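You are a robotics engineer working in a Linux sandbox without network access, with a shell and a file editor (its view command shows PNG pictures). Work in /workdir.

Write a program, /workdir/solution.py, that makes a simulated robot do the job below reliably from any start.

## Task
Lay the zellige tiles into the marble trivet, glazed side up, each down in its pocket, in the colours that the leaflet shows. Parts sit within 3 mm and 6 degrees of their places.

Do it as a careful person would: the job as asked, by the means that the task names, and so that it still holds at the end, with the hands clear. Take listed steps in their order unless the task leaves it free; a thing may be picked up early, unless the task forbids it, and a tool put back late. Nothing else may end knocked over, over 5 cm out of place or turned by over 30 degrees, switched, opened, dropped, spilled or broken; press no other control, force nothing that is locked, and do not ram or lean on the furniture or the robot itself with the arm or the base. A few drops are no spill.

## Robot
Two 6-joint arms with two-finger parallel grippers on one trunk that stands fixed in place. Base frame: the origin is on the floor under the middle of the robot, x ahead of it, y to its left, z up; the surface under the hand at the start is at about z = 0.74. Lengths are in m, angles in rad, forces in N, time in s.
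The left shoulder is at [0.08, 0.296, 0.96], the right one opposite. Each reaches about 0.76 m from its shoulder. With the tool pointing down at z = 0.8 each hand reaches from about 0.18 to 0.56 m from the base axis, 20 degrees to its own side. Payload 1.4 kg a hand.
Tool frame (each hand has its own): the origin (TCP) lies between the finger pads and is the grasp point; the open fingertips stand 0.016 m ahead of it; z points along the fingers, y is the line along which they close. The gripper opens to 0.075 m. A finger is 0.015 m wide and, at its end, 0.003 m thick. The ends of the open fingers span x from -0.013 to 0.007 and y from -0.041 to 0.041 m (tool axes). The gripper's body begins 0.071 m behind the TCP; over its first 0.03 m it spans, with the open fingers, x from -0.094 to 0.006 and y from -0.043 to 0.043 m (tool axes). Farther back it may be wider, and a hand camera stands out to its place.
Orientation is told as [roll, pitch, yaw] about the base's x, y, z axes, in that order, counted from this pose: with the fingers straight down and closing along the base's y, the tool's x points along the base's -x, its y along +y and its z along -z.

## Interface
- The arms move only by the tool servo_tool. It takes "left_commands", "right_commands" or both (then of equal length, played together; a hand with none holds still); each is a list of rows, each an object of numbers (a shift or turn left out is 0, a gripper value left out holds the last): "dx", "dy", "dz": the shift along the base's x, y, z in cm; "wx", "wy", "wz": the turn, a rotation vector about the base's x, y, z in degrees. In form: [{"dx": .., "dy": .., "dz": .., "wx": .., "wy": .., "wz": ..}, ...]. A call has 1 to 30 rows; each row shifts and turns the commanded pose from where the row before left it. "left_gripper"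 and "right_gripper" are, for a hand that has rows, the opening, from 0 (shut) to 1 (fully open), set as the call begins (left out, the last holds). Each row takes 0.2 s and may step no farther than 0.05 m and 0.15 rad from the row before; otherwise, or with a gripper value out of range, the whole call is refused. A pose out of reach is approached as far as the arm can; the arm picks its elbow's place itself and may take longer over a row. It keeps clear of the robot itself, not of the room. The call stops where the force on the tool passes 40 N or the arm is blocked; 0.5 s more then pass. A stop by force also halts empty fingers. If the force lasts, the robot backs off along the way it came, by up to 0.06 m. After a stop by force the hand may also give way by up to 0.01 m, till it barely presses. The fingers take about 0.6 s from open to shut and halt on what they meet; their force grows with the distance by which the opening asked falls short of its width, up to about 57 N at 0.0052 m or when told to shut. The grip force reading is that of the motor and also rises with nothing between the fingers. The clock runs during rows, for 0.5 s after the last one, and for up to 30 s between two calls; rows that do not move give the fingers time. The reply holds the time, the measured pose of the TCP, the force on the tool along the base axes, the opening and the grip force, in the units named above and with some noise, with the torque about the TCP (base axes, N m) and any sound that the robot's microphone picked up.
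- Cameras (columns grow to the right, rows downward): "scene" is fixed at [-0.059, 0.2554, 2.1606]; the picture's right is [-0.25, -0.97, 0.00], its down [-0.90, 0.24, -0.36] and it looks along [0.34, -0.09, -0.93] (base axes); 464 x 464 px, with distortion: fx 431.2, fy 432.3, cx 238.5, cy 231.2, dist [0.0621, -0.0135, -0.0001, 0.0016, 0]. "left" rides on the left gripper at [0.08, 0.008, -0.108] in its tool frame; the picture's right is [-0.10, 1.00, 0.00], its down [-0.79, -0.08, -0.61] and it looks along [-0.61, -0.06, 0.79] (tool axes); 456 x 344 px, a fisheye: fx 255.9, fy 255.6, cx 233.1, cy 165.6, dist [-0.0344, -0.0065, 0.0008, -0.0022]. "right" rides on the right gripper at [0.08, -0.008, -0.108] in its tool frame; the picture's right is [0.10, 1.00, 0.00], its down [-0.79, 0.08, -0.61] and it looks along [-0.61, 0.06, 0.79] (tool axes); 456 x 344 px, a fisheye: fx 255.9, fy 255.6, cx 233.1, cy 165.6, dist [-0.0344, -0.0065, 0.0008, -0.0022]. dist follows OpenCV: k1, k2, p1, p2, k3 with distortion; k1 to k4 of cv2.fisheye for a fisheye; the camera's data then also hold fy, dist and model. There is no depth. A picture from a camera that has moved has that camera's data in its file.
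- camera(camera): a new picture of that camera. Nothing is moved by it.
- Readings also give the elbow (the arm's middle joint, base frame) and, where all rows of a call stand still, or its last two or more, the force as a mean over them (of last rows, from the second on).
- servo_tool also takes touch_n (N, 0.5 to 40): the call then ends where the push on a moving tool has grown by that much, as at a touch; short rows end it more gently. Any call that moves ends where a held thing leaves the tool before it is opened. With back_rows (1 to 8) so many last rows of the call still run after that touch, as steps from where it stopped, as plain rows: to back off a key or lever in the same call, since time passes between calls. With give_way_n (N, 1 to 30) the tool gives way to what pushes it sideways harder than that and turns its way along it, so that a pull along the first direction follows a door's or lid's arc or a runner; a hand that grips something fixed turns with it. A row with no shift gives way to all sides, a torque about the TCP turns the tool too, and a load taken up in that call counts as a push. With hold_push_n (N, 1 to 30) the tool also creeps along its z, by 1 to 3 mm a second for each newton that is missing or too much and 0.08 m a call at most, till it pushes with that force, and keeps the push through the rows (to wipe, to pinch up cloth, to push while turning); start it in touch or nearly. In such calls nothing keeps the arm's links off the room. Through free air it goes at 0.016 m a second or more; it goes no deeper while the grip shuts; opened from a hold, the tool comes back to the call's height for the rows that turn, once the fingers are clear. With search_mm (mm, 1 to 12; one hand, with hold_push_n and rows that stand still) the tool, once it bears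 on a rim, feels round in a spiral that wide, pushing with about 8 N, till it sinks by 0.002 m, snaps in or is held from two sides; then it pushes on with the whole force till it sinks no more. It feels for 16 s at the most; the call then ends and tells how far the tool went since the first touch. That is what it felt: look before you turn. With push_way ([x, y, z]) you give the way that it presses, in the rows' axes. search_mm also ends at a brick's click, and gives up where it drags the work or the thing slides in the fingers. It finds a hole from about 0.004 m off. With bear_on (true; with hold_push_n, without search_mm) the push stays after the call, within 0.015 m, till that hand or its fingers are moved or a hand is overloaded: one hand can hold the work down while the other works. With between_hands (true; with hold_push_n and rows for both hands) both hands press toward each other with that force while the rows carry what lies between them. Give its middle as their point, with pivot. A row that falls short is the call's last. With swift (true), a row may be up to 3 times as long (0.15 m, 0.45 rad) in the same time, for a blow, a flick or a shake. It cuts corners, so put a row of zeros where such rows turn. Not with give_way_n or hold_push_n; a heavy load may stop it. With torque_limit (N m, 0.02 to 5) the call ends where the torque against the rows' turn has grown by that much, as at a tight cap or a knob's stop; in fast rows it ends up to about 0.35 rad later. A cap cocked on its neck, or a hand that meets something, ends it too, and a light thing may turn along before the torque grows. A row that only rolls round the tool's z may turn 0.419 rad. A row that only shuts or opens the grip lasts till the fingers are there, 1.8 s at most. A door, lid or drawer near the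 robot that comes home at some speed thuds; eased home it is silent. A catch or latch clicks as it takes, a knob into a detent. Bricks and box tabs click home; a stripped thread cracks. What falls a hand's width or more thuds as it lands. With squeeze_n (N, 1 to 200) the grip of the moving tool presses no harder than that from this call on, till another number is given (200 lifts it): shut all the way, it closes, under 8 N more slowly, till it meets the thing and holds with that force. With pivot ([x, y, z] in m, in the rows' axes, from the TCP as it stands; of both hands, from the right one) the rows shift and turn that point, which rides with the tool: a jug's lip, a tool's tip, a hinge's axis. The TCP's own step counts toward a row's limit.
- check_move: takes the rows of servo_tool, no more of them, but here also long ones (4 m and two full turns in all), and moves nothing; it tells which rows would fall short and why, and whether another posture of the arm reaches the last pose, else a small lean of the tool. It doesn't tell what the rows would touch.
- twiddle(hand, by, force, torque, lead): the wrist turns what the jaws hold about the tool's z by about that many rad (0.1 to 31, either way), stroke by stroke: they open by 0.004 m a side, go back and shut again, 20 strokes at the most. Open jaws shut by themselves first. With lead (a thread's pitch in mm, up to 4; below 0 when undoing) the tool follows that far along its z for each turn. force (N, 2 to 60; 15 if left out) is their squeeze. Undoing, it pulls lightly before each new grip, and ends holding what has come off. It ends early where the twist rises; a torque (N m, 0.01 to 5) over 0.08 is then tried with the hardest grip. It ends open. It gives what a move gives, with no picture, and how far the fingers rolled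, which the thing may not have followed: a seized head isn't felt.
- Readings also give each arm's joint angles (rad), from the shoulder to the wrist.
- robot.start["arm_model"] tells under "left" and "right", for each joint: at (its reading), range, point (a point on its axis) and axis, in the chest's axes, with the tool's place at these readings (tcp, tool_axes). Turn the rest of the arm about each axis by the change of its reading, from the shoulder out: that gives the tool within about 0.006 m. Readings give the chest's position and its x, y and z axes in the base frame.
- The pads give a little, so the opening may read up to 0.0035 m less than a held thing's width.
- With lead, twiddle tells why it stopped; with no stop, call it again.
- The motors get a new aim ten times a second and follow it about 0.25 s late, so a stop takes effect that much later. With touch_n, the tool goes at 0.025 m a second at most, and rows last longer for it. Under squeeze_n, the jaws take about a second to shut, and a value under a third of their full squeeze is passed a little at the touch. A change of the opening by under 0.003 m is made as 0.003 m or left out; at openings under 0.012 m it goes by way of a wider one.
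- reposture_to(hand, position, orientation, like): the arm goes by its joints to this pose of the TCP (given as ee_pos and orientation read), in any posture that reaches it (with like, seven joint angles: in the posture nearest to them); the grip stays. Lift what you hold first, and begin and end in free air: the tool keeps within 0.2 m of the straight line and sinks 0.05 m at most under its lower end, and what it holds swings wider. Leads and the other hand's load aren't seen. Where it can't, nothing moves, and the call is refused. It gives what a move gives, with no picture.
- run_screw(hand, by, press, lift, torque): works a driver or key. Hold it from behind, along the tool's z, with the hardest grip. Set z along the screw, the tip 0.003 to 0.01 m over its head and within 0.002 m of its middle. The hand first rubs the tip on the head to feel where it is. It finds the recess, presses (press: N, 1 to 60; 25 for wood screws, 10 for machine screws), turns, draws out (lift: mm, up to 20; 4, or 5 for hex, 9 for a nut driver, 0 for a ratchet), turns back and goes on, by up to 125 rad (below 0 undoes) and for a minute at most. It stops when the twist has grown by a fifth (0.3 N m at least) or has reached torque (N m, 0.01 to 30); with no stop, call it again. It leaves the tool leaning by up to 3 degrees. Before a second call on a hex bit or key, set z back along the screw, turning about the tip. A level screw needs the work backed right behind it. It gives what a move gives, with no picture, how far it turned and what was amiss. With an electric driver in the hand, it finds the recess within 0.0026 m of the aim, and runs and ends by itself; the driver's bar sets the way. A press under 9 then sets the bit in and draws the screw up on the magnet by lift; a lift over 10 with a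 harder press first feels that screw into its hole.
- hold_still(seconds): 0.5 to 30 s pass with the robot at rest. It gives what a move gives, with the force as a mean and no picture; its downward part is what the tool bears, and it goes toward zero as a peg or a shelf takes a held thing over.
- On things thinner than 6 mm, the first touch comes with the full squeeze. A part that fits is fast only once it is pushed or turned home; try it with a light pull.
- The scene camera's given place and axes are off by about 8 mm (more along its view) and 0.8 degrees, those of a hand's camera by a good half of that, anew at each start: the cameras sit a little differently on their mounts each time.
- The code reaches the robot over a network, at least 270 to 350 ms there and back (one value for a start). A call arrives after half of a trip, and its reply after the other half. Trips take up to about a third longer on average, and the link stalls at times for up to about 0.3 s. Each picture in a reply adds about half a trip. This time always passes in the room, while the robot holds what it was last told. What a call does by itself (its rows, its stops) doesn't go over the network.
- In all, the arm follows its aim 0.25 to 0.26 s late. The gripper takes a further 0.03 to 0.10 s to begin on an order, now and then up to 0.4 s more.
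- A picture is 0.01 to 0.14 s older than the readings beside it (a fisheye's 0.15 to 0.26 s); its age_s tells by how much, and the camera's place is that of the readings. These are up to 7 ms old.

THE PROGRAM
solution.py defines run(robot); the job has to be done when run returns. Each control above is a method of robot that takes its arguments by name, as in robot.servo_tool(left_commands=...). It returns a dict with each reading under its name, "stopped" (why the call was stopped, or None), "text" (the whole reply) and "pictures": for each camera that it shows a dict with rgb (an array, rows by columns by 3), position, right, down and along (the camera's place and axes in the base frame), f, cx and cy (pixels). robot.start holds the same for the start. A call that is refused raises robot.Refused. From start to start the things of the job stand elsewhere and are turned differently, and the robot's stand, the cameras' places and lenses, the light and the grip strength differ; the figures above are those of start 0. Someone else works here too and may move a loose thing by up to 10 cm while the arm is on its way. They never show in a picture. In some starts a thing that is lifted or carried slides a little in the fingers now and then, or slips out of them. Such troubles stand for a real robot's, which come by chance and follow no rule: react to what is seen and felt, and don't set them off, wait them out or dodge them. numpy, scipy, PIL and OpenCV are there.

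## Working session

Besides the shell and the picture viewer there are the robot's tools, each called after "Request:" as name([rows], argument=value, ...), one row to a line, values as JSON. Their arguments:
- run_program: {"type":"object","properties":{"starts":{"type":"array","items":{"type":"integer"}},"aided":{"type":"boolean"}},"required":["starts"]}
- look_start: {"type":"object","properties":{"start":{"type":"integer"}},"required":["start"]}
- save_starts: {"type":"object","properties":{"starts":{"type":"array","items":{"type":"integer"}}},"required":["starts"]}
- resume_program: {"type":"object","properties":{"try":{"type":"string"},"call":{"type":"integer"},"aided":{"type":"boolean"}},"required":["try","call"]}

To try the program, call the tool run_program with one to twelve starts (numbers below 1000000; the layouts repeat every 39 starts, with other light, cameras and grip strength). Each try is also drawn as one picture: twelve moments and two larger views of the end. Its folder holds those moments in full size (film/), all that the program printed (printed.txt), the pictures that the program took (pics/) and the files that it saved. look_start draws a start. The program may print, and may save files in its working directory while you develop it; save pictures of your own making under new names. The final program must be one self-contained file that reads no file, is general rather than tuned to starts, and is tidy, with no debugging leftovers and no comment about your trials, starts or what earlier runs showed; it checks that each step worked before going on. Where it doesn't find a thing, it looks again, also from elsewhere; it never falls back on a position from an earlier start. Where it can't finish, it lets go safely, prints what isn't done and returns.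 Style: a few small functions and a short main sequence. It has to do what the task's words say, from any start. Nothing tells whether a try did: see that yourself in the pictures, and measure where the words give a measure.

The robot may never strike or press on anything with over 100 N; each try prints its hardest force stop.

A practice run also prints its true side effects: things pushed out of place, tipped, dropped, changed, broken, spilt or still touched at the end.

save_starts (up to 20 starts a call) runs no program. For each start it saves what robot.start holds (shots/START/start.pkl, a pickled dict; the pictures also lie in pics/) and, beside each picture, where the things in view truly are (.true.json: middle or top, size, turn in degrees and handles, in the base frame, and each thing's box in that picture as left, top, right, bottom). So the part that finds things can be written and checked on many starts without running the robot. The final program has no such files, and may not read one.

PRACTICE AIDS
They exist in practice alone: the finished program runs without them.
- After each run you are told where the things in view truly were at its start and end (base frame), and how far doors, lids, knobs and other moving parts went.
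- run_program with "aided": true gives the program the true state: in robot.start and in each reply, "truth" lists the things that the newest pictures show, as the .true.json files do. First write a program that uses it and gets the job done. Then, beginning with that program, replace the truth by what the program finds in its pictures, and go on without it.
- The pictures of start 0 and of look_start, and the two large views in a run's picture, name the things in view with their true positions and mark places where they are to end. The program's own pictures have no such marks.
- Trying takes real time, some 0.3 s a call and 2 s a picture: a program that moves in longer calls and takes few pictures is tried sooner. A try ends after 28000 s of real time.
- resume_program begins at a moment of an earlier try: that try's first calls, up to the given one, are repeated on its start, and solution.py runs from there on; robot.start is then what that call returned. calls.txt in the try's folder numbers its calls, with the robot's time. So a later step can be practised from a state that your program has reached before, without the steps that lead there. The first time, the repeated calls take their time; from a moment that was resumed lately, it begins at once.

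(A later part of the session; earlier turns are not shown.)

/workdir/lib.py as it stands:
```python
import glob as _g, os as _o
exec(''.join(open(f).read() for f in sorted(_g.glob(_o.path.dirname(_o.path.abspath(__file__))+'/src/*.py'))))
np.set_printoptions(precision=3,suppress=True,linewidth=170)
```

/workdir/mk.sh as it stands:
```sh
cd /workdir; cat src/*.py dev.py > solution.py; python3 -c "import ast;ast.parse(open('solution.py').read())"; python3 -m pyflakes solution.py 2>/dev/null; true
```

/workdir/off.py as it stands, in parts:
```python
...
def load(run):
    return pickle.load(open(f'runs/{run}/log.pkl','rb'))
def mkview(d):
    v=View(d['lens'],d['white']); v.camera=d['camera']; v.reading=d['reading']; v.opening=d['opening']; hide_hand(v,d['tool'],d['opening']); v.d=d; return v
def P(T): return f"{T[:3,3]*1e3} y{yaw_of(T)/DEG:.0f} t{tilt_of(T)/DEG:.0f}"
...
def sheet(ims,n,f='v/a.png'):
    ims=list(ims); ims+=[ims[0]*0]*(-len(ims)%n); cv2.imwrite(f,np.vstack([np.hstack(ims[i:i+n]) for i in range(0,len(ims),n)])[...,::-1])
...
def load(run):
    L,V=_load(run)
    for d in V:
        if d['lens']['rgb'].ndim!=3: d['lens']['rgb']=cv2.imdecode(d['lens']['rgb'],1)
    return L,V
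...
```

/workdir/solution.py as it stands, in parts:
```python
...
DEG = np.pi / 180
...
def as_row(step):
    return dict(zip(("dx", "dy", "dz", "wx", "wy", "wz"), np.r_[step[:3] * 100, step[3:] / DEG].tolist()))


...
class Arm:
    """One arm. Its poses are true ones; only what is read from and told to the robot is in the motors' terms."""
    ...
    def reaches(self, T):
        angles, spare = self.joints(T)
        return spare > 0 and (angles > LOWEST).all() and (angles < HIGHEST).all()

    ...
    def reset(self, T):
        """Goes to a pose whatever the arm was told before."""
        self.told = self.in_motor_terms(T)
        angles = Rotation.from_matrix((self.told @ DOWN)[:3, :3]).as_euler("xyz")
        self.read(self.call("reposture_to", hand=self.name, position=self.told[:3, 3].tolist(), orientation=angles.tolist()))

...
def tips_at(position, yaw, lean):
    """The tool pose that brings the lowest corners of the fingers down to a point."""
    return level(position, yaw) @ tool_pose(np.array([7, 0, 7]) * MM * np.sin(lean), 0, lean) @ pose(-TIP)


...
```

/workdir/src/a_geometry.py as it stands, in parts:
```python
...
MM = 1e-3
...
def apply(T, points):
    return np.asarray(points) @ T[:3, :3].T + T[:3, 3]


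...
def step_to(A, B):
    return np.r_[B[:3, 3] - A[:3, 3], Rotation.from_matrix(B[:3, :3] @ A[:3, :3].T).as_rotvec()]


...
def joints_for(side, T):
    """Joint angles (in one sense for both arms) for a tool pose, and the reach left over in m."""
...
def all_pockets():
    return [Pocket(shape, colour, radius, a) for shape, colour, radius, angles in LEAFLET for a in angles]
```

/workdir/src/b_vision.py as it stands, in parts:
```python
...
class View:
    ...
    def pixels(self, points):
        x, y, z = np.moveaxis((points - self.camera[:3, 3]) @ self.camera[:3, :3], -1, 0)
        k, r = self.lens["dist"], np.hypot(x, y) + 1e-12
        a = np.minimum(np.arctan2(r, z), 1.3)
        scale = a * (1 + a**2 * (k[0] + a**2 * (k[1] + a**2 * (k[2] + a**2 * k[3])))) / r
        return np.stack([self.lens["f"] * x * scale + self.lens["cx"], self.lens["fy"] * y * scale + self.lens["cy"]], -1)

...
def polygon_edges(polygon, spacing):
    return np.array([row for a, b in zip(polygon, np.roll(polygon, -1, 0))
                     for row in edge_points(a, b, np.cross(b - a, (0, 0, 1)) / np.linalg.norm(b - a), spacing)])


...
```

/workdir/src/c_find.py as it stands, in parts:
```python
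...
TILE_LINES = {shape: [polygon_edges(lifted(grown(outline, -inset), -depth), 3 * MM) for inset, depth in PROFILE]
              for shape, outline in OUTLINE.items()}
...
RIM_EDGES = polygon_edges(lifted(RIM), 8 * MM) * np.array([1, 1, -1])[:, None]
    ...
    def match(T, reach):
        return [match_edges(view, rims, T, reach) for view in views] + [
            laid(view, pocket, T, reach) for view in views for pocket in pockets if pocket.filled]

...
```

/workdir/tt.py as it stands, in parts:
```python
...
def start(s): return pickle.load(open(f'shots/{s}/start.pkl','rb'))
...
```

```bash
cd /workdir && cat > tr.sh <<'E'
# usage: tr.sh run [context lines]
grep -v '^       \|^    trivet' runs/$1/trace.txt | grep -B${2:-4} TROUBLE | cut -c1-${3:-200}
E
for s in 0 11 30; do echo == $s; sh tr.sh 023_start$s 4 | head -24; done
```

```text
== 0
   felt 7.3 F 0.8
    locate v52 0.68 [-6.7 -3.  -0.1 -0.   0.   1.6]  err[-11.9  -2.2   7.4] tilt 0/0
    locate v53 0.60 [-0.3  0.6  0.   0.  -0.   2.2]  err[-12.2  -1.6   7.5] tilt 0/0
   lined 2 el2.55 [ 5.6  2.4  0.9 -1.6] [ 1.3 -0.6  0.7 -3.2]
!! TROUBLE the fingers do not get down beside the blue petal call 166
survey: loose 16 laid 3 trivet [511.7 127.9 760. ] y101 t0 call 198 v54
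  study v66 blue petal 0.83 [ 296.5 -180.8  757.2] y9 t0  err[-4.5  1.2  0.7] tilt 0/0
  study v67 blue petal 0.89 [ 462.2 -241.8  763.4] y85 t0  err[-2.8 -1.8 -1.1] tilt 0/0
t=515 call 206 right lean 27 w30 blue petal [ 296.5 -180.8  757.2] y9 t0
!! TROUBLE the blue petal is not felt where it was call 209
--
   felt 7.1 F 1.7
    locate v82 0.65 [-6.8 -3.6 -0.   0.   0.   0.5]  err[-11.6  -2.7   7.7] tilt 0/0
    locate v83 0.59 [-1.   1.3 -0.   0.  -0.   3.4]  err[-12.6  -1.4   7.7] tilt 0/0
   lined 2 el2.55 [ 5.1  3.2  0.8 -0.7] [ 0.4 -0.9  0.7 -3.3]
!! TROUBLE the fingers do not get down beside the blue petal call 261
--
   felt 7.7 F 1.3
    locate v98 0.65 [-6.8 -3.  -0.   0.   0.   0.8]  err[-11.9  -2.4   7.9] tilt 0/0
    locate v99 0.52 [-0.3 -1.4 -0.  -0.  -0.  -2. ]  err[-12.2  -3.8   7.9] tilt 0/0
   lined 2 el2.54 [ 4.7  2.4  1.1 -1. ] [0.7 1.  0.3 1.4]
!! TROUBLE the fingers do not get down beside the blue petal call 312
survey: loose 16 laid 3 trivet [511.7 127.5 760. ] y101 t0 call 344 v100
  study v112 blue petal 0.85 [ 295.9 -179.3  758.3] y9 t0  err[-5.1  2.7  1.8] tilt 0/0
== 11
    offset_in v39 0.88 [-0.6  1.4 -0.   0.  -0.   0.9]  err[-5.9  9.6  0.8] tilt 0/0
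t=320 call 116 right lean 10 w30 blue petal [ 314.4 -243.2  757.1] y-48 t0
   felt -3.7 F 1.7
    locate v40 0.14 [ 1.4  0.7  0.   0.  -0.   2.9] 
!! TROUBLE the blue petal is not seen where it was call 125
--
    see v67 0.82 [-0.1 -0.1  0.  -0.1 -0.   0. ]  err[-4.5  5.6 -2.8] tilt 0/1
   insert True [ 1.2 -1.4 -2.  -0.4 -0.2 -0.1] F [-6.6  5.4  5.6] w29.0
    offset_in v68 0.87 [-0.7  2.  -0.   0.   0.  -1. ]  err[-4.5  9.4  2.3] tilt 0/0
t=570 call 219 left lean 27 w30 blue petal [286.3 309.7 756.3] y29 t0
!! TROUBLE the blue petal is not felt where it was call 223
survey: loose 15 laid 4 trivet [503.7  36.9 760. ] y103 t0 call 255 v69
  study v81 blue petal 0.91 [286.1 308.9 756.6] y29 t0  err[-12.9   2.9   0.1] tilt 0/0
t=677 call 259 left lean 27 w30 blue petal [286.1 308.9 756.6] y29 t0
!! TROUBLE the blue petal is not felt where it was call 262
survey: loose 15 laid 4 trivet [505.5  36.7 760. ] y103 t0 call 294 v82
  study v94 blue petal 0.89 [286.2 309.1 756.6] y29 t0  err[-12.8   3.1   0.1] tilt 0/0
t=778 call 298 left lean 27 w30 blue petal [286.2 309.1 756.6] y29 t0
!! TROUBLE the blue petal is not felt where it was call 301
survey: loose 15 laid 4 trivet [505.5  37.2 760. ] y103 t0 call 333 v95
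  study v107 blue petal 0.87 [287.1 310.5 755.7] y28 t0  err[-11.9   4.5  -0.8] tilt 0/0
t=878 call 337 left lean 27 w30 blue petal [287.1 310.5 755.7] y28 t0
!! TROUBLE the blue petal is not felt where it was call 340
survey: loose 15 laid 4 trivet [503.3  37.4 760. ] y103 t0 call 372 v108
== 30
!! TROUBLE the right hand did not get where it was sent call 22
!! TROUBLE the right hand did not get where it was sent call 48
!! TROUBLE the right hand did not get where it was sent call 74
!! TROUBLE the right hand did not get where it was sent call 100
!! TROUBLE the right hand did not get where it was sent call 126
!! TROUBLE the right hand did not get where it was sent call 152
!! TROUBLE the right hand did not get where it was sent call 178
--
    ~~~~~~~~~~^^^^^^^^^^^^^^^^^^^^^^^^^^^^
  File "solution.py", line 676, in travel
    raise Trouble(f"the {self.name} hand did not get where it was sent")
  File "solution.py", line 1341, in _ti
    if STATE['troubles'] > MAX_TROUBLES: raise RuntimeError('too many troubles')
```

```bash
cd /workdir && grep -h 'lined\|insert\|felt\|^t=\|offset_in\|width' runs/023_start3/trace.txt | cut -c1-170 | head -64
```

```text
t=217 call 71 left lean 20 w50 red large star [472.  376.3 765.7] y-15 t0
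   felt 0.2 F 8.2
   lined 2 el1.82 [ 1.   0.9  6.  -0.4] [-0.4  0.3 -0.2  0. ]
   width 46.8 held [-0.5  0.   0. ]
   lined 2 el1.05 [0.2 0.2 5.  0.1] [ 0.2 -0.3 -0.8  0.1]
   insert True [ 0.2 -0.1 -0.7  0.2  0.2  0.1] F [ 1.8 -0.6  6.7] w46.8
    offset_in v31 0.80 [-0.4  0.3 -0.  -0.   0.  -0.6]  err[-2.9 -6.4  2. ] tilt 0/0
t=307 call 107 right lean 10 w30 blue petal [ 282.5 -278.8  754.9] y-68 t0
   felt -1.0 F 7.6
   lined 2 el2.52 [-1.8 -3.7  2.1 -1.6] [-0.5 -0.2 -0.6 -0.3]
   width 29.1 held [ 0.4  0.  -0.5]
   lined 2 el1.04 [ 1.2  0.3  2.9 -0.2] [-0.7  0.5 -0.8  0.2]
   insert True [ 0.5  0.7 -2.8  0.4 -0.6  0.3] F [ 3.3  1.9 10.3] w29.1
    offset_in v41 0.92 [-1.4 -1.3 -0.  -0.   0.  -1. ]  err[-4.2 -7.4  1.6] tilt 0/0
t=356 call 130 left lean 10 w30 blue petal [404.9 513.6 766.3] y-47 t0
   felt -0.4 F 9.7
   lined 1 el1.64 [2.1 0.4 3.5 0.2]
   width 29.1 held [0.7 0.  0.3]
   lined 3 el1.18 [-0.7 -0.9  1.6 -0.1] [ 1.2 -0.6  0.5  0.1] [0.1 0.1 0.4 0.1]
   insert True [-0.4  0.3 -1.  -0.1  0.   0.2] F [ 1.8 -2.2  8.3] w29.1
    offset_in v47 0.91 [-0.5  1.1  0.  -0.   0.   0.8]  err[-2.3 -4.1  0.9] tilt 0/0
t=409 call 154 left lean 27 w30 blue petal [279.1 360.3 756. ] y69 t0
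   felt 1.9 F -1.4
   lined 2 el2.65 [ 1.   2.6  0.2 -0.7] [-1.8  0.4  0.5  0.9]
   width 29.1 held [-1.6  0.  -0.5]
   lined 4 el0.69 [ 3.2 -1.7  7.7  0.2] [-1.1  0.8 -0.8 -0.4] [ 1.2 -1.3  0.3 -0.4] [-0.4 -0.3 -0.5 -0.3]
   insert True [-0.3  0.5 -0.3 -0.4 -0.3 -0. ] F [-2.9  3.1  9.4] w28.8
    offset_in v55 0.92 [-0.5  1.2 -0.  -0.  -0.  -0.3]  err[-4.6 -6.5  2.6] tilt 0/0
t=473 call 183 right lean 34 w30 blue petal [ 451.2 -343.8  761.8] y-94 t0
   felt -0.6 F 7.2
   lined 2 el1.67 [-4.7  0.5  4.7 -0.9] [ 1.7 -0.8  1.6  0.7]
   width 29.1 held [ 0.9  0.  -0.3]
   lined 2 el0.82 [-0.7  1.   0.7  0.1] [ 0.2  0.   1.5 -0. ]
   insert True [ 2.3  2.  -1.5  0.5 -0.7  0.1] F [-4.8 -2.5  9.1] w29.1
    offset_in v61 0.90 [-0.4 -0.7 -0.  -0.   0.  -1.4]  err[-3.1 -8.3  2.2] tilt 0/0
t=569 call 221 right lean 10 w30 green petal [ 519.5 -444.8  760.7] y-93 t0
   felt -0.2 F 7.5
   lined 2 el1.07 [-6.2  1.5  4.  -1.4] [ 1.  -1.1  0.4 -1. ]
   width 29.1 held [ 1.5  0.  -0.7]
   lined 3 el0.84 [-1.5  2.2  2.1 -0.1] [-0.2  1.3  0.9  0.1] [-0.6  0.1 -1.3  0.2]
   insert True [-0.   0.6 -2.4  0.6  0.   0.3] F [2.2 1.8 8.2] w29.1
    offset_in v72 0.88 [-0.3 -1.3 -0.  -0.  -0.  -0.7]  err[-2.  -9.   1.9] tilt 0/0
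t=624 call 247 left lean 0 w30 green petal [534.  292.  766.5] y84 t0
   felt -0.6 F 8.7
   lined 2 el1.12 [-0.2  0.4  6.2 -1.1] [ 0.1 -0.7  0.6 -0.4]
   width 29.1 held [-0.1  0.   0.2]
   lined 1 el0.91 [-0.1 -0.1  2.4  0.2]
   insert True [-0.1 -0.3 -0.7 -0.5  0.3  0.3] F [ 0.8  1.6 10.2] w29.1
    offset_in v77 0.93 [-0.4 -0.7 -0.  -0.   0.   0.8]  err[-1.8 -7.5  1.4] tilt 0/0
t=674 call 270 right lean 10 w30 green petal [ 522.8 -246.5  761.7] y87 t0
   felt -0.5 F 6.7
   lined 2 el1.24 [-2.9  1.8  3.7 -1.1] [-0.6 -0.   0.7 -0.2]
   width 29.1 held [0.4 0.  0.7]
   lined 2 el0.83 [ 1.7  0.8  3.8 -0.1] [-0.2  0.1 -0.3 -0.2]
   insert True [ 1.7 -0.  -3.4 -0.  -1.3 -0.4] F [1.9 0.8 8.4] w29.1
    offset_in v83 0.89 [-1.2 -0.1 -0.  -0.  -0.  -0.8]  err[-2.3 -4.3  2.1] tilt 0/0
t=734 call 296 left lean 27 w30 green petal [539.7 492.3 767.2] y88 t0
   felt -0.4 F 8.7
   lined 1 el1.03 [ 0.3 -2.1  1.2 -0.6]
   width 29.1 held [-1.3  0.   0.7]
   lined 5 el0.67 [-2.3 -1.5  0.5 -0.1] [ 0.8 -1.2  2.4 -0.1] [-1.1  0.9 -3.7 -0.2] [ 1.8 -0.4  2.  -0.1] [-0.5  0.9 -0.  -0.3]
   insert True [-0.1  0.4 -0.6 -0.1  0.  -0.3] F [ 0.9 -0.4  5.8] w29.1
    offset_in v91 0.80 [-0.1  0.9 -0.   0.   0.   2. ]  err[-1.6 -7.   2.9] tilt 0/0
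t=830 call 335 left lean 10 w29 yellow diamond [371.2 421.5 764.7] y29 t0
```

```bash
cd /workdir && cat > stat.py <<'E'
import re,sys,glob,collections,numpy as np
pre=sys.argv[1]
for f in sorted(glob.glob(f'runs/{pre}*/trace.txt')):
    felt=collections.defaultdict(list); ins=[]; lined=[]; offs=[]; cur=None; tv=[]
    for l in open(f):
        m=re.match(r't=\d+ call \d+ (\w)\w+ lean (\d+) w\d+ (\w+) (\w+)',l)
        if m: cur=m.groups()
        m=re.match(r'   felt (\S+) F (\S+)',l)
        if m: felt[cur[2][:3]+cur[3][0]].append(m[1]+('' if float(m[2])>4 else '?'))
        m=re.match(r'   insert (\w+) \[(.*?)\]',l)
        if m: ins.append(('' if m[1]=='True' else 'X')+m[2].split()[2])
        m=re.match(r'   lined (\d)',l)
        if m: lined.append(m[1])
        m=re.match(r'    offset_in v\d+ (\S+) \[(.*?)\]',l)
        if m: v=[float(x) for x in m[2].split()]; offs.append(f'{m[1][1:]}/{np.hypot(v[0],v[1]):.1f}')
        m=re.match(r'    trivet (\S+)',l)
        if m: tv.append(float(m[1]))
    print(f.split('/')[1]); 
    if felt: print('  felt',' | '.join(k+' '+' '.join(v) for k,v in felt.items()))
    print('  ins',*ins); print('  lined',''.join(lined),' trivet share min',np.sort(tv)[:4]); print('  off',*offs)
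E
python3 stat.py 023; for s in 28 10; do echo == $s; sh tr.sh 023_start$s 3 170; done
```

```text
023_start0
  felt redl 0.2 | blup 2.8 0.3 7.3? 7.1? 7.7? 5.1? 6.9?
  ins 2.9 1. 0.6
  lined 2224242222  trivet share min [0.81 0.81 0.82 0.83]
  off .85/0.9 .93/1.2 .88/1.3
023_start10
  felt redl -0.4 | blup 1.3 -1.8 2.4? 1.7 1.4 1.3 | grep -1.2 -0.6 -3.0 -1.5 -1.0 2.0 0.3? -0.6 -1.3 -2.7 | yeld -1.0 1.3 -0.8 | blad 0.4 -1.6 0.4 -2.0 | reds -0.0 0.9
  ins -0.4 -0.3 -3.1 X7.5 0.4 2.4 -0.8 -1.8 0.8 0. 0.3 -1.1 -1.1 -0.8 1.9 -1.7 0.6 X7.5 1.6 -1.8 -1.4
  lined 252334244242322223226223122212231523222221116  trivet share min [0.6  0.62 0.62 0.62]
  off .83/0.3 .90/0.5 .89/2.2 .92/1.5 .89/1.0 .81/0.8 .90/2.0 .86/1.5 .83/1.8 .88/1.2 .91/0.9 .77/2.5 .81/0.5 .67/0.6 .87/1.8 .90/0.6 .89/0.7 .87/1.2 .83/0.3
023_start11
  felt redl -1.7 | blup -3.7? 0.5 -3.3
  ins -1.5 -2.4 -0.6 -2.
  lined 21122223  trivet share min [0.69 0.76 0.77 0.78]
  off .80/1.0 .88/1.5 .94/1.5 .87/2.1
023_start28
  felt redl -0.3 | blup -1.2 -0.9 0.5 | grep -1.3 0.2 -0.5 0.0 | yeld -0.0 -3.1 -1.1 3.1 0.9? 1.9 0.4? | blad 0.6 0.9 -0.2 2.0 1.3 0.7 2.1 | reds 0.9 2.9 1.8 3.5 1.0
  ins -0. 0. -0.3 -0. -1. -0.4 -1. -0. -1.3 0.4 0.1 0.2 X7.5 0.6 1.3 -0.2 -0.1 -0.3 0.3 0. 0.2
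  lined 2215242312232323222323122182223222122222422222232  trivet share min [0.15 0.17 0.2  0.28]
  off .84/1.3 .92/1.6 .91/1.3 .92/0.9 .92/1.2 .85/1.6 .91/0.9 .89/1.3 .86/1.5 .96/0.9 .89/0.3 .87/0.5 .89/0.4 .96/0.6 .81/0.4 .87/0.6 .94/0.4 .88/1.6 .92/1.4
023_start3
  felt redl 0.2 | blup -1.0 -0.4 1.9? -0.6 | grep -0.2 -0.6 -0.5 -0.4 | yeld 0.6 -0.2 -1.7 | blad -0.6 -1.0 0.1 1.2? | reds -0.6 -1.9
  ins -0.7 -2.8 -1. -0.3 -1.5 -2.4 -0.7 -3.4 -0.6 0.2 X7.5 2.4 X7.5 1.2 1.7 0.3 -3.9 -0.3 -0.1 -2.2 0.7
  lined 22221324222321221522432215241528252213123  trivet share min [0.55 0.56 0.57 0.57]
  off .80/0.5 .92/1.9 .91/1.2 .92/1.3 .90/0.8 .88/1.3 .93/0.8 .89/1.2 .80/0.9 .89/0.4 .90/0.1 .87/0.5 .87/0.6 .77/1.0 .87/0.3 .91/1.1 .85/0.6 .83/2.0 .85/1.4
023_start30
  ins
  lined   trivet share min []
  off
== 28
    see v120 0.86 [ 1.   0.7  1.8  0.5 -0.7  0. ]  err[ -0.5 -20.7   0.1] tilt 1/0
    see v121 0.88 [-0.1 -0.  -0.1  0.5 -0.7  0. ]  err[  0.6 -21.1   0.1] tilt 1/1
    see v122 0.91 [-0.   0.   0.   0.2 -0.3 -0. ]  err[  2.  -20.7   0.6] tilt 0/2
!! TROUBLE the trivet is not where it was call 423
--
    -> red small star at 0 degrees [626.1 -87.8 769.5] y2 t0
    see v190 0.69 [ 0.2  0.5  1.1 -0.1  0.3 -0. ] 
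    see v191 0.81 [-0.1  0.1 -0.  -0.1  0.2  0. ] 
!! TROUBLE the trivet is not where it was call 662
--
   lined 4 el0.95 [-2.4  0.6  0.8  0.1] [-1.2  1.9  0.1  0.2] [-0.2  1.7  0.2  0.1] [ 0.2  0.6 -0.5  0.1]
    see v212 0.76 [ 0.1  0.1  0.3 -0.1  0.2 -0. ] 
   insert True [ 0.4  0.6  0.  -0.1  0.1  0.2] F [-7.  -2.4  4. ] w35.9
!! TROUBLE the trivet is not where it was call 731
survey: loose 2 laid 17 trivet [471.9 -91.7 760. ] y2 t0 call 762 v214
  study v226 red small star 0.77 [635.9 -86.3 766.9] y1 t0 
  study v227 yellow diamond 0.82 [583.4 -81.8 763.8] y-4 t10  err[  8.8 -13.5  -5.6] tilt 10/0
!! TROUBLE the yellow diamond is not where it seemed to be call 767
--
  study v241 red small star 0.74 [635.4 -85.8 768. ] y1 t0 
  study v242 yellow diamond 0.88 [575.4 -86.  769.8] y2 t0  err[ -0.6 -18.    0.3] tilt 0/0
  study v243 black diamond 0.73 [ 560.  -156.8  760. ] y130 t9 
!! TROUBLE the black diamond is not where it seemed to be call 806
--
    see v273 0.74 [ 0.   0.4  0.6 -0.1  0.2 -0. ] 
    see v274 0.75 [-0.1  0.2 -0.1 -0.1  0.1  0. ] 
    see v275 0.72 [-0.   0.1  0.1 -0.   0.1 -0. ] 
!! TROUBLE the trivet is not where it was call 926
--
   width 27.5 held [-0.3  0.  -0.4]
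    -> yellow diamond at 0 degrees [570.4 -89.1 769.5] y2 t0
    see v300 0.79 [-0.5 -0.4 -1.   0.2 -0.3  0. ]  err[ -4.1 -23.6   2.9] tilt 0/1
!! TROUBLE the trivet is not where it was call 1027
--
  File "solution.py", line 1053, in trivet_in
    raise Trouble("the trivet is not where it was")
  File "solution.py", line 1341, in _ti
    if STATE['troubles'] > MAX_TROUBLES: raise RuntimeError('too many troubles')
== 10
    offset_in v69 0.92 [-0.6 -1.4  0.   0.  -0.  -0.1]  err[-1.2  4.6  1.7] tilt 0/0
t=528 call 222 left lean 34 w30 blue petal [379.1 269.2 759.9] y-1 t8
    locate v70 0.13 [11.2  5.5  6.7  0.   0.   3.3] 
!! TROUBLE the blue petal is not seen where it was call 229
--
    -> table [230.  -92.2 757. ] y-68 t0
    see v86 0.89 [-0.4  0.  -0.1 -0.3 -0.1  0. ]  err[ 0.8  4.7 -2.3] tilt 0/0
t=686 call 285 left lean 34 w30 blue petal [230.2 -90.9 754.8] y-67 t0
!! TROUBLE the blue petal is not felt where it was call 288
--
t=1020 call 430 right lean 20 w30 green petal [269.9  69.1 756.1] y68 t0
   felt -3.0 F 7.8
    locate v125 0.42 [  1.2 -10.5  -0.    0.   -0.    2.1]  err[-0.9 -4.4 -3.4] tilt 0/0
!! TROUBLE the green petal is not seen where it was call 438
--
   felt 2.0 F 8.5
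    locate v151 0.50 [-6.5  2.5 -0.   0.  -0.   1.8] 
    locate v152 0.42 [ 2.1  1.3 -0.  -0.   0.   1.1] 
!! TROUBLE the green petal is not seen where it was call 536
--
t=1501 call 632 right lean 34 w30 green petal [306.9 151.9 754.3] y45 t0
   felt -1.3 F 7.3
    locate v180 0.84 [ 3.5  6.8 -0.  -0.   0.  10. ]  err[-0.6  4.8 -3.5] tilt 0/0
!! TROUBLE servo_tool was refused: row 1 steps farther than a row can; nothing moved call 640
```

```bash
cd /workdir && cat > e4.py <<'E'
from off import *
M=pickle.load(open('runs/023_start30/moves.pkl','rb'))
for m in M:
    if m['call'] in (20,22): print(m['call'],m['who'],P(m['aim']),P(m['tool']),step_to(m['aim'],m['tool'])*U,np.round(m['q'],2).tolist(),np.round(joints_for(m['side'],m['told'])[0],2).tolist(),m['text'][:200])
M=pickle.load(open('runs/023_start0/moves.pkl','rb'))
for m in M:
    if 206<=m['call']<=209: print(m['call'],m['who'][:3],P(m['tool']),step_to(m['aim'],m['tool'])*U,m['force'],np.round(m['q'],2).tolist(),m['text'][:60])
L,V=load('023_start28'); ims=[]
for l in L:
    if l['kind']=='trivet' and l['share']<.45:
        d=V[l['views'][0]]; v=mkview(d); im=np.array(d['lens']['rgb']).copy(); print(l['views'],l['share'],step_to(l['guess'],l['T'])*U)
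        pk=all_pockets()
        for T,col in ((l['guess'],(0,255,255)),):
            for p,f in zip(pk,l['filled']):
                pts=apply(T@p.seat,TILE_LINES[p.shape][0][:,0]) if f else apply(T,polygon_edges(p.outline,3*MM)[:,0])
                for u in v.pixels(pts): cv2.circle(im,(int(round(u[0])),int(round(u[1]))),0,col,-1)
            for u in v.pixels(apply(T,RIM_EDGES[:,0])): cv2.circle(im,(int(round(u[0])),int(round(u[1]))),0,col,-1)
        ims.append(cv2.resize(im,None,fx=1.4,fy=1.4))
sheet(ims[:4],2)
E
python3 e4.py
```

```text
20 ['follow', 'travel', 'park', 'use', 'get_bearings'] [280. 380. 940.] y-180 t180 [282.6 379.4 938.7] y179 t180 [ 2.6 -0.6 -1.3 -0.3 -0.3 -0.6] [-0.29, 0.05, 0.0, 1.96, 1.15, 1.57, -0.3] [0.29, 0.04, 1.96, 1.16, 0.0, 0.29] time: 60.1
left_ee_pos: [0.2823, 0.3793, 0.9351]
left_orientation: [-0.009, 0.01, -0.01]
left_contact_force: [2.1, 0.4, 0.0]
left_mean force: [2.09, 0.47, -0.11]
left_torque: [-0.02, -0.04, -0.04]
lef
22 ['follow', 'travel', 'study_trivet', 'get_bearings', 'g'] [ 505.7 -175.6  850. ] y-60 t150 [ 529.2 -174.   851. ] y-58 t152 [23.5  1.6  1.   0.4 -5.9 -0.4] [0.18, 0.98, 0.0, 0.92, 1.34, 1.09, -1.96] [0.18, 0.99, 0.91, 1.44, 0.5, -1.96] time: 70.6
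left_ee_pos: [0.2819, 0.3793, 0.9351]
left_orientation: [-0.009, 0.012, -0.01]
left_contact_force: [1.5, 1.2, -1.0]
left_mean force: [1.33, 0.39, -0.06]
left_torque: [-0.02, -0.04, -0.05]
l
207 ['follow', 'travel', 'feel_top'] [ 290.7 -183.9  801.9] y-171 t154 [-1.8 -2.5  5.3 -0.2  0.6  0.3] [-0.4, -0.7, 2.1] [0.55, 0.02, 0.0, 2.62, 0.05, 1.76, 0.24] time: 519.7
left_ee_pos: [0.2773, 0.3789, 0.9399]
left_orien
208 ['follow', 'steer', 'g'] [ 291.7 -182.9  801.9] y-171 t153 [-2.5 -4.  24.6 -0.2  0.8  0.7] [0.5, -0.2, 1.6] [0.55, 0.02, 0.0, 2.62, 0.04, 1.76, 0.24] time: 520.7
left_ee_pos: [0.2773, 0.3789, 0.9399]
left_orien
209 ['follow', 'push_down', 'feel_top'] [ 291.7 -182.8  800.8] y-171 t153 [-2.5 -3.8 23.5 -0.2  0.9  0.7] [-0.4, 0.5, 2.0] [0.55, 0.02, 0.0, 2.62, 0.04, 1.76, 0.24] time: 521.7
left_ee_pos: [0.2773, 0.3789, 0.9399]
left_orien
[122] 0.1515487601721456 [ 1.1 -0.1  0.5  0.  -0.  -0. ]
[191] 0.20325017317012656 [ 1.3 -0.2  0.6 -0.  -0.  -0. ]
[213] 0.17025297938371065 [ 0.7  0.5  0.9  0.  -0.   0. ]
[275] 0.2844329160320806 [ 2.4 -1.   0.7 -0.  -0.  -0. ]
[300] 0.44069944245095594 [ 3.4 -0.4  1.7  0.  -0.  -0. ]
```

View /workdir/v/a.png

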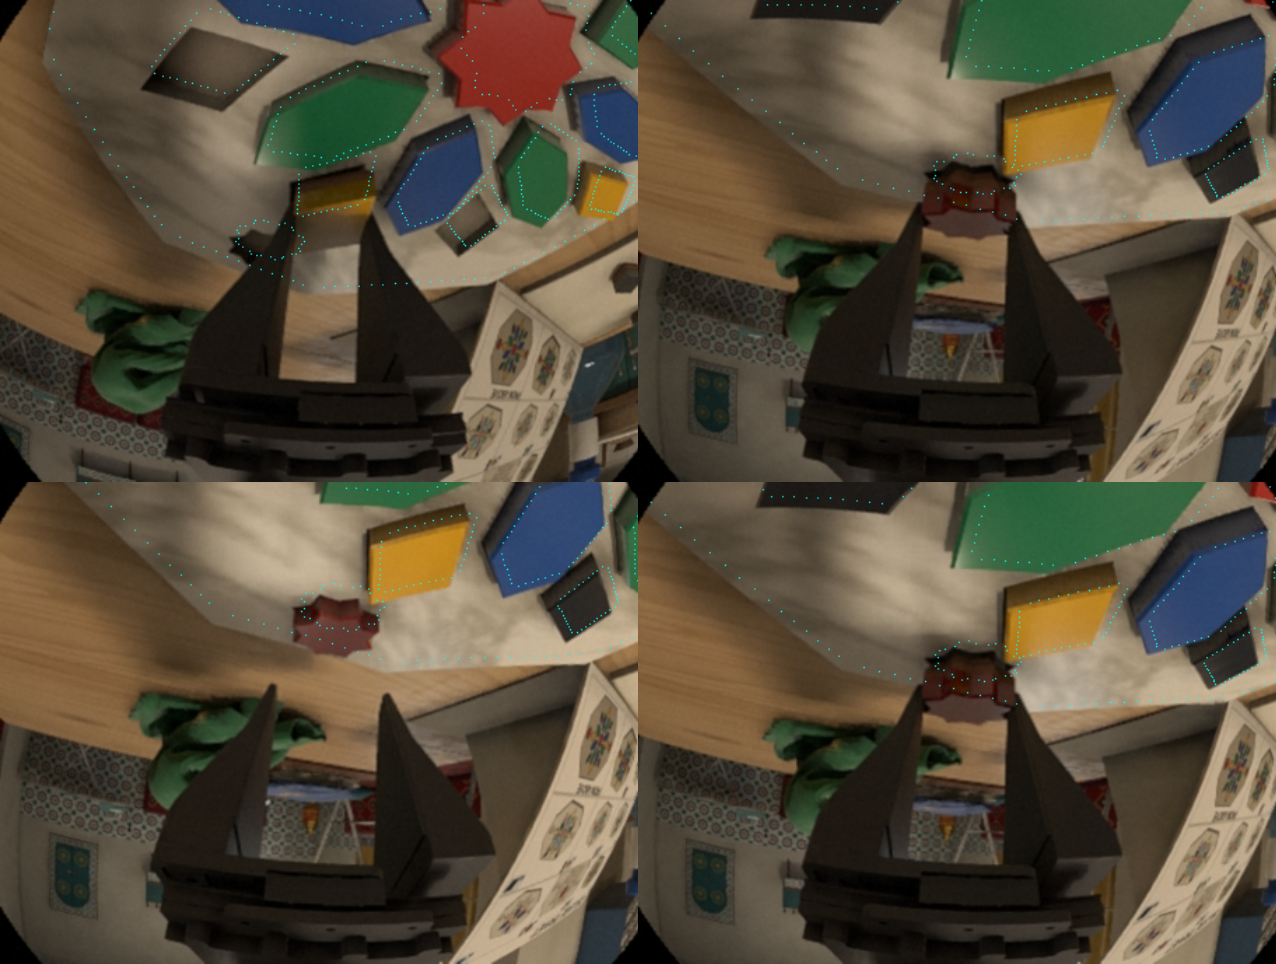

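```bash
cd /workdir && cat > e5.py <<'E'
from off import *
import glob,re
st=pickle.load(open('shots/0/start.pkl','rb'))
print([ (j['range']) for j in st['arm_model']['right']['joints']] if 'joints' in st['arm_model']['right'] else st['arm_model']['right'])
seen=set()
for f in sorted(glob.glob('runs/023*/moves.pkl')):
    M=pickle.load(open(f,'rb'))
    for m in M:
        t=[l for l in m['text'].split('\n') if not re.match(r'(left_|right_|time|chest)',l)]
        dq=joints_for(m['side'],m['reading'])[0]-joints_for(m['side'],m['told'])[0]
        if (t or abs(dq).max()>.06) and m['rest']:
            key=(f,tuple(np.round(joints_for(m['side'],m['told'])[0],1)))
            if key in seen: continue
            seen.add(key); print(f[5:16],m['call'],m['side'],m['who'][1:3],np.round(m['tool'][:3,3]*1e3),np.round(joints_for(m['side'],m['told'])[0],2).tolist(),np.round(dq,2).tolist(),t)
E
python3 e5.py | cut -c1-330 | head -40
```

```text
{'at': [-0.37751, 0.1028, 0.0, 1.80258, 1.24669, 1.57848, -0.36931], 'range': [[-2.58309, 3.01942], [-1.53589, 2.05949], [0.0, 0.0], [0.03491, 3.05433], [-1.53589, 1.53589], [0.03491, 3.10669], [-2.05949, 2.05949]], 'point': [[0.06, -0.3, -0.0409], [0.0786, -0.3073, 0.0], [0.0786, -0.3073, 0.0], [0.1038, -0.3173, 0.2626], [0.337
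023_start0/ 3 1 ['travel', 'get_bearings'] [379. 100. 941.] [-0.55, 0.43, 1.46, 1.09, 0.02, -0.2] [0.0, -0.0, -0.01, 0.01, -0.01, 0.01] ["left joints allow a turn about the tool's z of: [2.269, -1.92]"]
023_start0/ 6 1 ['travel', 'study_trivet'] [459.  70. 851.] [-0.61, 0.98, 0.93, 1.43, 0.48, -1.96] [0.0, -0.01, 0.02, -0.02, -0.01, 0.01] ["left joints allow a turn about the tool's z of: [0.524, 0.0]"]
023_start0/ 8 1 ['travel', 'study_trivet'] [316.  82. 849.] [-0.83, 0.35, 1.96, 0.81, 0.51, -1.52] [0.0, -0.0, 0.01, 0.0, -0.01, -0.0] ["left joints allow a turn about the tool's z of: [3.665, -0.524]"]
023_start0/ 11 1 ['travel', 'study_trivet'] [322. 202. 849.] [-0.36, -0.09, 2.52, 0.21, -0.01, -0.0] [-0.0, -0.0, 0.01, 0.0, 0.01, -0.01] ["left joints allow a turn about the tool's z of: [2.094, -2.094]"]
023_start0/ 14 1 ['travel', 'study_trivet'] [484. 141. 852.] [-0.36, 1.03, 0.83, 1.29, -0.01, 0.0] [-0.0, -0.01, 0.01, -0.01, 0.0, -0.01] ["left joints allow a turn about the tool's z of: [2.094, -2.094]"]
023_start0/ 17 1 ['travel', 'study_trivet'] [396. 296. 848.] [0.12, 0.36, 1.96, 0.81, -0.52, 1.52] [-0.0, 0.01, -0.0, 0.01, 0.01, -0.01] ["left joints allow a turn about the tool's z of: [0.524, -3.665]"]
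023_start0/ 19 1 ['travel', 'study_trivet'] [513. 210. 850.] [-0.1, 0.98, 0.93, 1.44, -0.5, 1.96] [0.0, 0.0, 0.0, -0.0, -0.01, -0.01] ["left joints allow a turn about the tool's z of: [0.0, -0.349]"]
023_start0/ 24 -1 ['travel', 'study_trivet'] [474. -67. 850.] [0.42, 0.82, 1.22, 1.01, 0.52, -1.36] [-0.0, -0.01, 0.02, -0.02, -0.01, 0.01] ["right joints allow a turn about the tool's z of: [3.491, -0.698]"]
023_start0/ 26 -1 ['travel', 'study_trivet'] [365.  -7. 899.] [0.76, 0.56, 1.43, 0.93, 0.12, -0.42] [0.0, 0.01, -0.01, 0.01, 0.01, -0.0] ["right joints allow a turn about the tool's z of: [2.618, -1.571]"]
023_start0/ 28 -1 ['travel', 'study_trivet'] [364.  -8. 849.] [0.76, 0.41, 1.92, 0.3, 0.01, 0.0] [0.0, 0.0, -0.0, 0.01, 0.01, -0.01] ["right joints allow a turn about the tool's z of: [2.094, -2.094]"]
023_start0/ 30 -1 ['travel', 'study_trivet'] [491. 111. 853.] [0.76, 1.15, 0.62, 0.85, 0.01, 0.01] [0.0, -0.02, 0.03, -0.02, -0.0, 0.0] ["right joints allow a turn about the tool's z of: [2.094, -2.094]"]
023_start0/ 32 -1 ['travel', 'study_trivet'] [371. 108. 897.] [0.95, 0.7, 1.25, 0.71, -0.16, 0.32] [0.0, 0.0, 0.01, 0.01, 0.0, -0.01] ["right joints allow a turn about the tool's z of: [1.745, -2.443]"]
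023_start0/ 34 -1 ['travel', 'study_trivet'] [314. 103. 852.] [1.1, 0.81, 1.22, 1.01, -0.5, 1.36] [-0.0, -0.01, -0.0, -0.0, 0.01, -0.01] ["right joints allow a turn about the tool's z of: [0.698, -3.491]"]
023_start0/ 38 1 ['travel', 'survey'] [270. 460. 940.] [0.51, 0.27, 1.73, 1.32, 0.09, 0.49] [0.0, -0.01, 0.01, -0.01, -0.01, -0.0] ["left joints allow a turn about the tool's z of: [1.571, -2.618]"]
023_start0/ 40 1 ['travel', 'survey'] [418. 462. 901.] [0.38, 0.68, 1.24, 1.25, 0.0, 0.37] [0.0, -0.0, 0.0, 0.0, 0.01, 0.01] ["left joints allow a turn about the tool's z of: [1.745, -2.443]"]
023_start0/ 42 1 ['travel', 'survey'] [549. 462. 892.] [0.33, 0.95, 0.8, 1.12, -0.09, 0.3] [0.0, -0.02, 0.03, -0.02, 0.0, 0.01] ["left joints allow a turn about the tool's z of: [1.745, -2.443]"]
023_start0/ 44 1 ['travel', 'survey'] [549. 138. 891.] [-0.31, 0.97, 0.77, 1.13, 0.1, -0.31] [-0.0, -0.02, 0.03, -0.02, -0.0, 0.01] ["left joints allow a turn about the tool's z of: [2.443, -1.745]"]
023_start0/ 46 1 ['travel', 'survey'] [421. 141. 900.] [-0.37, 0.69, 1.22, 1.25, -0.0, -0.38] [-0.0, -0.01, 0.02, -0.02, 0.01, 0.0] ["left joints allow a turn about the tool's z of: [2.443, -1.571]"]
023_start0/ 48 1 ['travel', 'survey'] [271. 142. 938.] [-0.51, 0.28, 1.71, 1.32, -0.09, -0.51] [0.0, -0.0, 0.01, -0.01, 0.01, 0.01] ["left joints allow a turn about the tool's z of: [2.618, -1.571]"]
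023_start0/ 51 -1 ['travel', 'survey'] [ 272. -460.  939.] [-0.49, 0.25, 1.74, 1.28, -0.13, -0.61] [-0.0, -0.0, 0.0, -0.01, 0.01, -0.0] ["right joints allow a turn about the tool's z of: [2.793, -1.396]"]
023_start0/ 53 -1 ['travel', 'survey'] [ 417. -462.  902.] [-0.35, 0.66, 1.26, 1.2, -0.04, -0.48] [-0.0, -0.01, 0.0, 0.01, -0.01, -0.01] ["right joints allow a turn about the tool's z of: [2.618, -1.571]"]
023_start0/ 55 -1 ['travel', 'survey'] [ 550. -464.  891.] [-0.3, 0.92, 0.84, 1.06, 0.06, -0.41] [-0.01, -0.01, 0.02, -0.02, -0.0, -0.01] ["right joints allow a turn about the tool's z of: [2.443, -1.571]"]
023_start0/ 57 -1 ['travel', 'survey'] [ 551. -139.  894.] [0.35, 0.94, 0.8, 1.08, -0.13, 0.21] [-0.0, -0.01, -0.0, -0.0, 0.01, -0.01] ["right joints allow a turn about the tool's z of: [1.745, -2.269]"]
023_start0/ 59 -1 ['travel', 'survey'] [ 420. -141.  902.] [0.4, 0.67, 1.24, 1.21, -0.03, 0.28] [0.0, -0.01, 0.01, -0.01, -0.01, -0.0] ["right joints allow a turn about the tool's z of: [1.745, -2.443]"]
023_start0/ 61 -1 ['travel', 'survey'] [ 271. -140.  939.] [0.54, 0.26, 1.72, 1.28, 0.06, 0.41] [0.0, 0.0, -0.0, -0.01, -0.01, -0.01] ["right joints allow a turn about the tool's z of: [1.571, -2.618]"]
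023_start0/ 64 1 ['travel', 'study'] [460. 503. 821.] [0.47, 0.49, 1.99, 0.02, 0.01, -0.01] [0.0, -0.0, 0.01, 0.0, -0.01, 0.01] ["left joints allow a turn about the tool's z of: [2.094, -2.094]"]
023_start0/ 66 1 ['travel', 'feel_top'] [468. 508. 807.] [0.47, 0.88, 1.25, 0.85, 0.01, -0.01] [0.0, -0.01, 0.01, -0.0, -0.01, 0.01] ["left joints allow a turn about the tool's z of: [2.094, -2.094]"]
023_start0/ 67 1 ['steer', 'g'] [469. 507. 790.] [0.47, 0.93, 1.27, 0.79, 0.01, -0.02] [0.0, -0.02, 0.0, 0.03, -0.01, 0.01] ["left joints allow a turn about the tool's z of: [2.094, -2.094]"]
023_start0/ 70 1 ['pick', 'take'] [469. 506. 797.] [0.47, 0.9, 1.24, 0.86, 0.01, -0.02] [0.0, -0.0, 0.02, -0.02, -0.01, 0.01] ["left joints allow a turn about the tool's z of: [2.094, -2.094]"]
023_start0/ 78 1 ['travel', 'carry_over'] [506. 124. 806.] [-0.36, 1.0, 1.03, 0.96, 0.03, -0.17] [-0.0, -0.01, 0.01, -0.0, -0.0, -0.0] ["left joints allow a turn about the tool's z of: [2.269, -1.92]"]
023_start0/ 79 1 ['approach', 'carry_over'] [509. 127. 792.] [-0.35, 1.03, 1.04, 0.92, 0.03, -0.17] [-0.0, -0.0, 0.01, 0.0, -0.01, 0.0] ["left joints allow a turn about the tool's z of: [2.269, -1.92]"]
023_start0/ 81 1 ['approach', 'line_up'] [506. 128. 788.] [-0.35, 1.02, 1.13, 0.83, 0.04, -0.17] [-0.0, -0.03, -0.0, 0.03, -0.01, -0.0] ["left joints allow a turn about the tool's z of: [2.269, -1.92]"]
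023_start0/ 86 1 ['rise', 'let_go'] [507. 129. 816.] [-0.35, 0.95, 1.06, 0.96, 0.04, -0.17] [-0.0, -0.0, 0.02, -0.02, -0.01, -0.0] ["left joints allow a turn about the tool's z of: [2.269, -1.92]"]
023_start0/ 89 1 ['travel', 'study'] [371. 578. 818.] [0.73, 0.39, 2.14, -0.04, 0.01, -0.0] [-0.0, 0.0, 0.01, 0.0, -0.0, -0.01] ["left joints allow a turn about the tool's z of: [2.094, -2.094]"]
023_start0/ 91 1 ['travel', 'study'] [287. 396. 820.] [0.21, -0.14, 2.74, 0.05, 0.44, -0.63] [0.01, -0.0, 0.02, -0.03, -0.01, 0.02] ["left joints allow a turn about the tool's z of: [2.967, -1.047]"]
023_start0/ 94 1 ['travel', 'study'] [ 263. -126.  823.] [-1.11, 0.68, 1.56, 0.48, -0.01, -0.0] [-0.0, -0.0, 0.01, -0.01, 0.01, -0.01] ["left joints allow a turn about the tool's z of: [1.047, -2.094]"]
023_start0/ 98 -1 ['travel', 'study'] [ 452. -247.  821.] [0.17, 0.31, 2.25, -0.11, -0.04, -0.09] [-0.01, -0.0, -0.01, 0.02, 0.0, -0.01] ["right joints allow a turn about the tool's z of: [2.269, -1.92]"]
023_start0/ 101 1 ['travel', 'feel_top'] [295. 405. 794.] [0.4, 0.15, 2.5, 0.21, 0.16, -0.45] [-0.0, -0.0, 0.01, -0.0, -0.01, 0.0] ["left joints allow a turn about the tool's z of: [2.618, -1.571]"]
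023_start0/ 102 1 ['steer', 'g'] [297. 408. 780.] [0.4, 0.24, 2.52, 0.09, 0.17, -0.45] [-0.0, -0.04, -0.0, 0.05, -0.01, 0.01] ["left joints allow a turn about the tool's z of: [2.618, -1.571]"]Traceback (most recent call last):
  File "/workdir/e5.py", line 14, in <module>
    seen.add(key); print(f[5:16],m['call'],m['side'],m['who'][1:3],np.round(m['tool'][:3,3]*1e3),np.round(joints_for(m['side'],m['told'])[0],2).tolist(),np.round(dq,2).tolist(),t)
                   ~~~~~^^^^^^^^^^^^^^^^^^^^^^^^^^^^^^^^^^^^^^^^^^^^^^^^^^^^^^^^^^^^^^^^^^^^^^^^^^^^^^^^^^^^^^^^^^^^^^^^^^^^^^^^^^^^^^^^^^^^^^^^^^^^^^^^^^^^^^^^^^^^^^^^^^^^^^^^^^^
BrokenPipeError: [Errno 32] Broken pipe
```

```bash
cd /workdir && sed -i "s/(left_|right_|time|chest)/(left_|right_|time|chest|.*allow a turn)/; s/^print(\[ (j.*//" e5.py && python3 e5.py 2>&1 | cut -c1-300 | awk '{k=$1} c[k]++<5' | head -24
```

```text
023_start0/ 158 -1 ['push_down', 'feel_top'] [ 292. -181.  781.] [0.53, 0.18, 2.53, 0.06, -0.15, 0.24] [-0.0, -0.02, -0.0, 0.02, 0.01, -0.01] ["right hand out of reach, approached as far as the arm can: row 1 (row 1: the arm would meet the robot's body; short by 0.0 m and 0.0 rad)"]
023_start0/ 165 -1 ['pick', 'take'] [ 287. -184.  786.] [0.54, 0.2, 2.57, 0.0, -0.14, 0.22] [-0.0, -0.07, -0.03, 0.1, -0.0, 0.0] ["right hand out of reach, approached as far as the arm can: row 2 (row 2: the arm would meet the robot's body; short by 0.004 m and 0.0 rad)"]
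023_start0/ 166 -1 ['steer', 'g'] [ 286. -185.  785.] [0.53, 0.25, 2.59, -0.07, -0.12, 0.17] [0.0, -0.12, -0.04, 0.17, -0.03, 0.06] ["right hand out of reach, approached as far as the arm can: row 1 (row 1: the arm would meet the robot's body; short by 0.005 m and 0.017 rad)"]
023_start0/ 167 -1 ['let_go', 'recover'] [ 288. -184.  787.] [0.53, 0.24, 2.59, -0.05, -0.12, 0.17] [-0.0, -0.11, -0.04, 0.16, -0.03, 0.06] []
023_start0/ 168 -1 ['rise', 'let_go'] [ 288. -184.  847.] [0.53, 0.0, 2.5, 0.27, -0.12, 0.16] [-0.0, -0.07, -0.07, 0.14, -0.03, 0.06] []
023_start10 286 1 ['travel', 'feel_top'] [228. -83. 797.] [-1.18, 0.48, 2.09, -0.05, -0.01, 0.0] [-0.0, -0.01, -0.0, 0.03, 0.01, 0.0] ["left hand out of reach, approached as far as the arm can: row 14 (row 14: the arm would meet the robot's body; short by 0.003 m and 0.0 rad)"]
023_start10 357 1 ['approach', 'line_up'] [230. -90. 779.] [-1.18, 0.57, 2.09, -0.14, -0.01, 0.0] [0.0, -0.04, -0.02, 0.06, 0.0, -0.0] []
023_start10 359 1 ['pick', 'take'] [230. -90. 766.] [-1.18, 0.61, 2.1, -0.19, -0.01, 0.0] [0.0, -0.04, -0.02, 0.07, 0.0, -0.0] []
023_start10 363 1 ['travel', 'carry_over'] [565. -52. 813.] [-0.61, 1.22, 0.68, 0.64, -0.1, 0.15] [-0.0, 0.03, -0.1, 0.09, 0.01, -0.01] []
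023_start10 364 1 ['approach', 'carry_over'] [566. -53. 798.] [-0.61, 1.21, 0.78, 0.52, -0.11, 0.16] [0.0, 0.01, -0.07, 0.08, 0.01, -0.01] []
023_start11 78 1 ['approach', 'carry_over'] [501.  40. 792.] [-0.53, 0.99, 1.17, 0.61, -0.15, 0.37] [-0.0, -0.04, -0.02, 0.07, 0.01, -0.01] []
023_start11 120 -1 ['steer', 'g'] [ 314. -242.  781.] [0.17, 0.33, 2.38, 0.33, -0.17, 1.03] [0.0, -0.05, -0.02, 0.07, 0.01, -0.01] []
023_start11 222 1 ['steer', 'g'] [282. 307. 796.] [-0.07, -0.08, 2.75, 0.01, 0.26, -0.57] [0.0, -0.01, -0.02, 0.05, -0.02, 0.02] ["left hand out of reach, approached as far as the arm can: row 1 (row 1: the arm would meet the robot's body; short by 0.005 m and 0.0 rad)"]
023_start11 261 1 ['steer', 'g'] [281. 308. 796.] [-0.07, -0.07, 2.75, 0.02, 0.24, -0.56] [-0.01, -0.02, -0.01, 0.04, 0.02, -0.02] ["left hand out of reach, approached as far as the arm can: row 1 (row 1: the arm would meet the robot's body; short by 0.004 m and 0.0 rad)"]
023_start11 339 1 ['steer', 'g'] [283. 310. 796.] [-0.07, -0.07, 2.74, 0.02, 0.24, -0.53] [0.01, -0.02, -0.0, 0.03, 0.01, -0.01] ["left hand out of reach, approached as far as the arm can: row 1 (row 1: the arm would meet the robot's body; short by 0.005 m and 0.0 rad)"]
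023_start28 106 -1 ['steer', 'g'] [ 278. -385.  783.] [-0.33, 0.24, 2.48, 0.18, 0.07, -0.23] [0.0, -0.05, -0.01, 0.06, -0.01, 0.01] []
023_start28 200 1 ['approach', 'line_up'] [ 495. -149.  791.] [-0.73, 1.24, 0.79, 0.49, -0.22, 0.32] [-0.0, -0.02, -0.04, 0.07, -0.0, 0.0] []
023_start28 311 1 ['approach', 'line_up'] [ 526. -115.  789.] [-0.75, 1.22, 0.85, 0.45, 0.29, -0.31] [0.0, -0.01, -0.06, 0.08, -0.01, 0.0] []
023_start28 357 1 ['steer', 'g'] [482.  95. 784.] [-0.42, 0.82, 1.54, 0.47, -0.01, 0.1] [-0.0, -0.02, -0.04, 0.07, 0.01, 0.01] []
023_start28 373 1 ['approach', 'line_up'] [369. -95. 788.] [-0.89, 0.94, 1.27, 0.64, 0.16, -0.36] [0.0, -0.01, -0.05, 0.07, -0.01, 0.01] []
023_start3/ 109 -1 ['steer', 'g'] [ 281. -278.  781.] [0.06, 0.2, 2.55, 0.28, -0.18, 1.21] [-0.0, -0.05, -0.02, 0.08, 0.01, -0.0] []
023_start3/ 157 1 ['steer', 'g'] [278. 357. 782.] [0.15, 0.14, 2.67, 0.11, 0.39, -1.0] [-0.01, -0.05, -0.01, 0.07, -0.01, -0.01] []
023_start3/ 177 1 ['approach', 'line_up'] [538. -28. 790.] [-0.55, 1.22, 0.75, 0.74, -0.22, 0.4] [-0.0, -0.0, -0.06, 0.07, -0.0, 0.0] []
023_start3/ 203 -1 ['approach', 'line_up'] [557.  55. 791.] [0.64, 1.2, 0.84, 0.45, -0.01, 0.01] [0.01, -0.03, -0.02, 0.06, -0.02, 0.01] []
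```

```bash
cd /workdir && cat > exp3.py <<'E'

def _exp(robot):
    import re
    arm = Arm(robot, 'left'); arm.reset(arm.parked); other = Arm(robot, 'right'); other.reset(other.parked); out = []
    for lean in (0, 20, 34, 45):
        for head in (0, -45, 45, -90, 90):
            for y in (-0.1, 0.0, 0.1, 0.2, 0.3, 0.4, 0.5):
                for z in (0.749, 0.81):
                    way = [arm.told] + [tips_at((x, y, z), head * DEG, lean * DEG) for x in 0.40 - 0.008 * np.arange(30)]
                    ok = [arm.reaches(T) for T in way[1:]]
                    if not any(ok): continue
                    k0 = ok.index(True); way = way[:1] + way[1 + k0:]
                    r = robot.check_move(left_commands=[as_row(step_to(a, b)) for a, b in zip(way, way[1:])])
                    out.append((lean, head, y, z, way[1:], ok[k0:], r['text']))
    pickle.dump(out, open('probe.pkl', 'wb'))
_run = _exp
E
sh mk.sh && cat exp3.py >> solution.py
```

```text
(no output)
```

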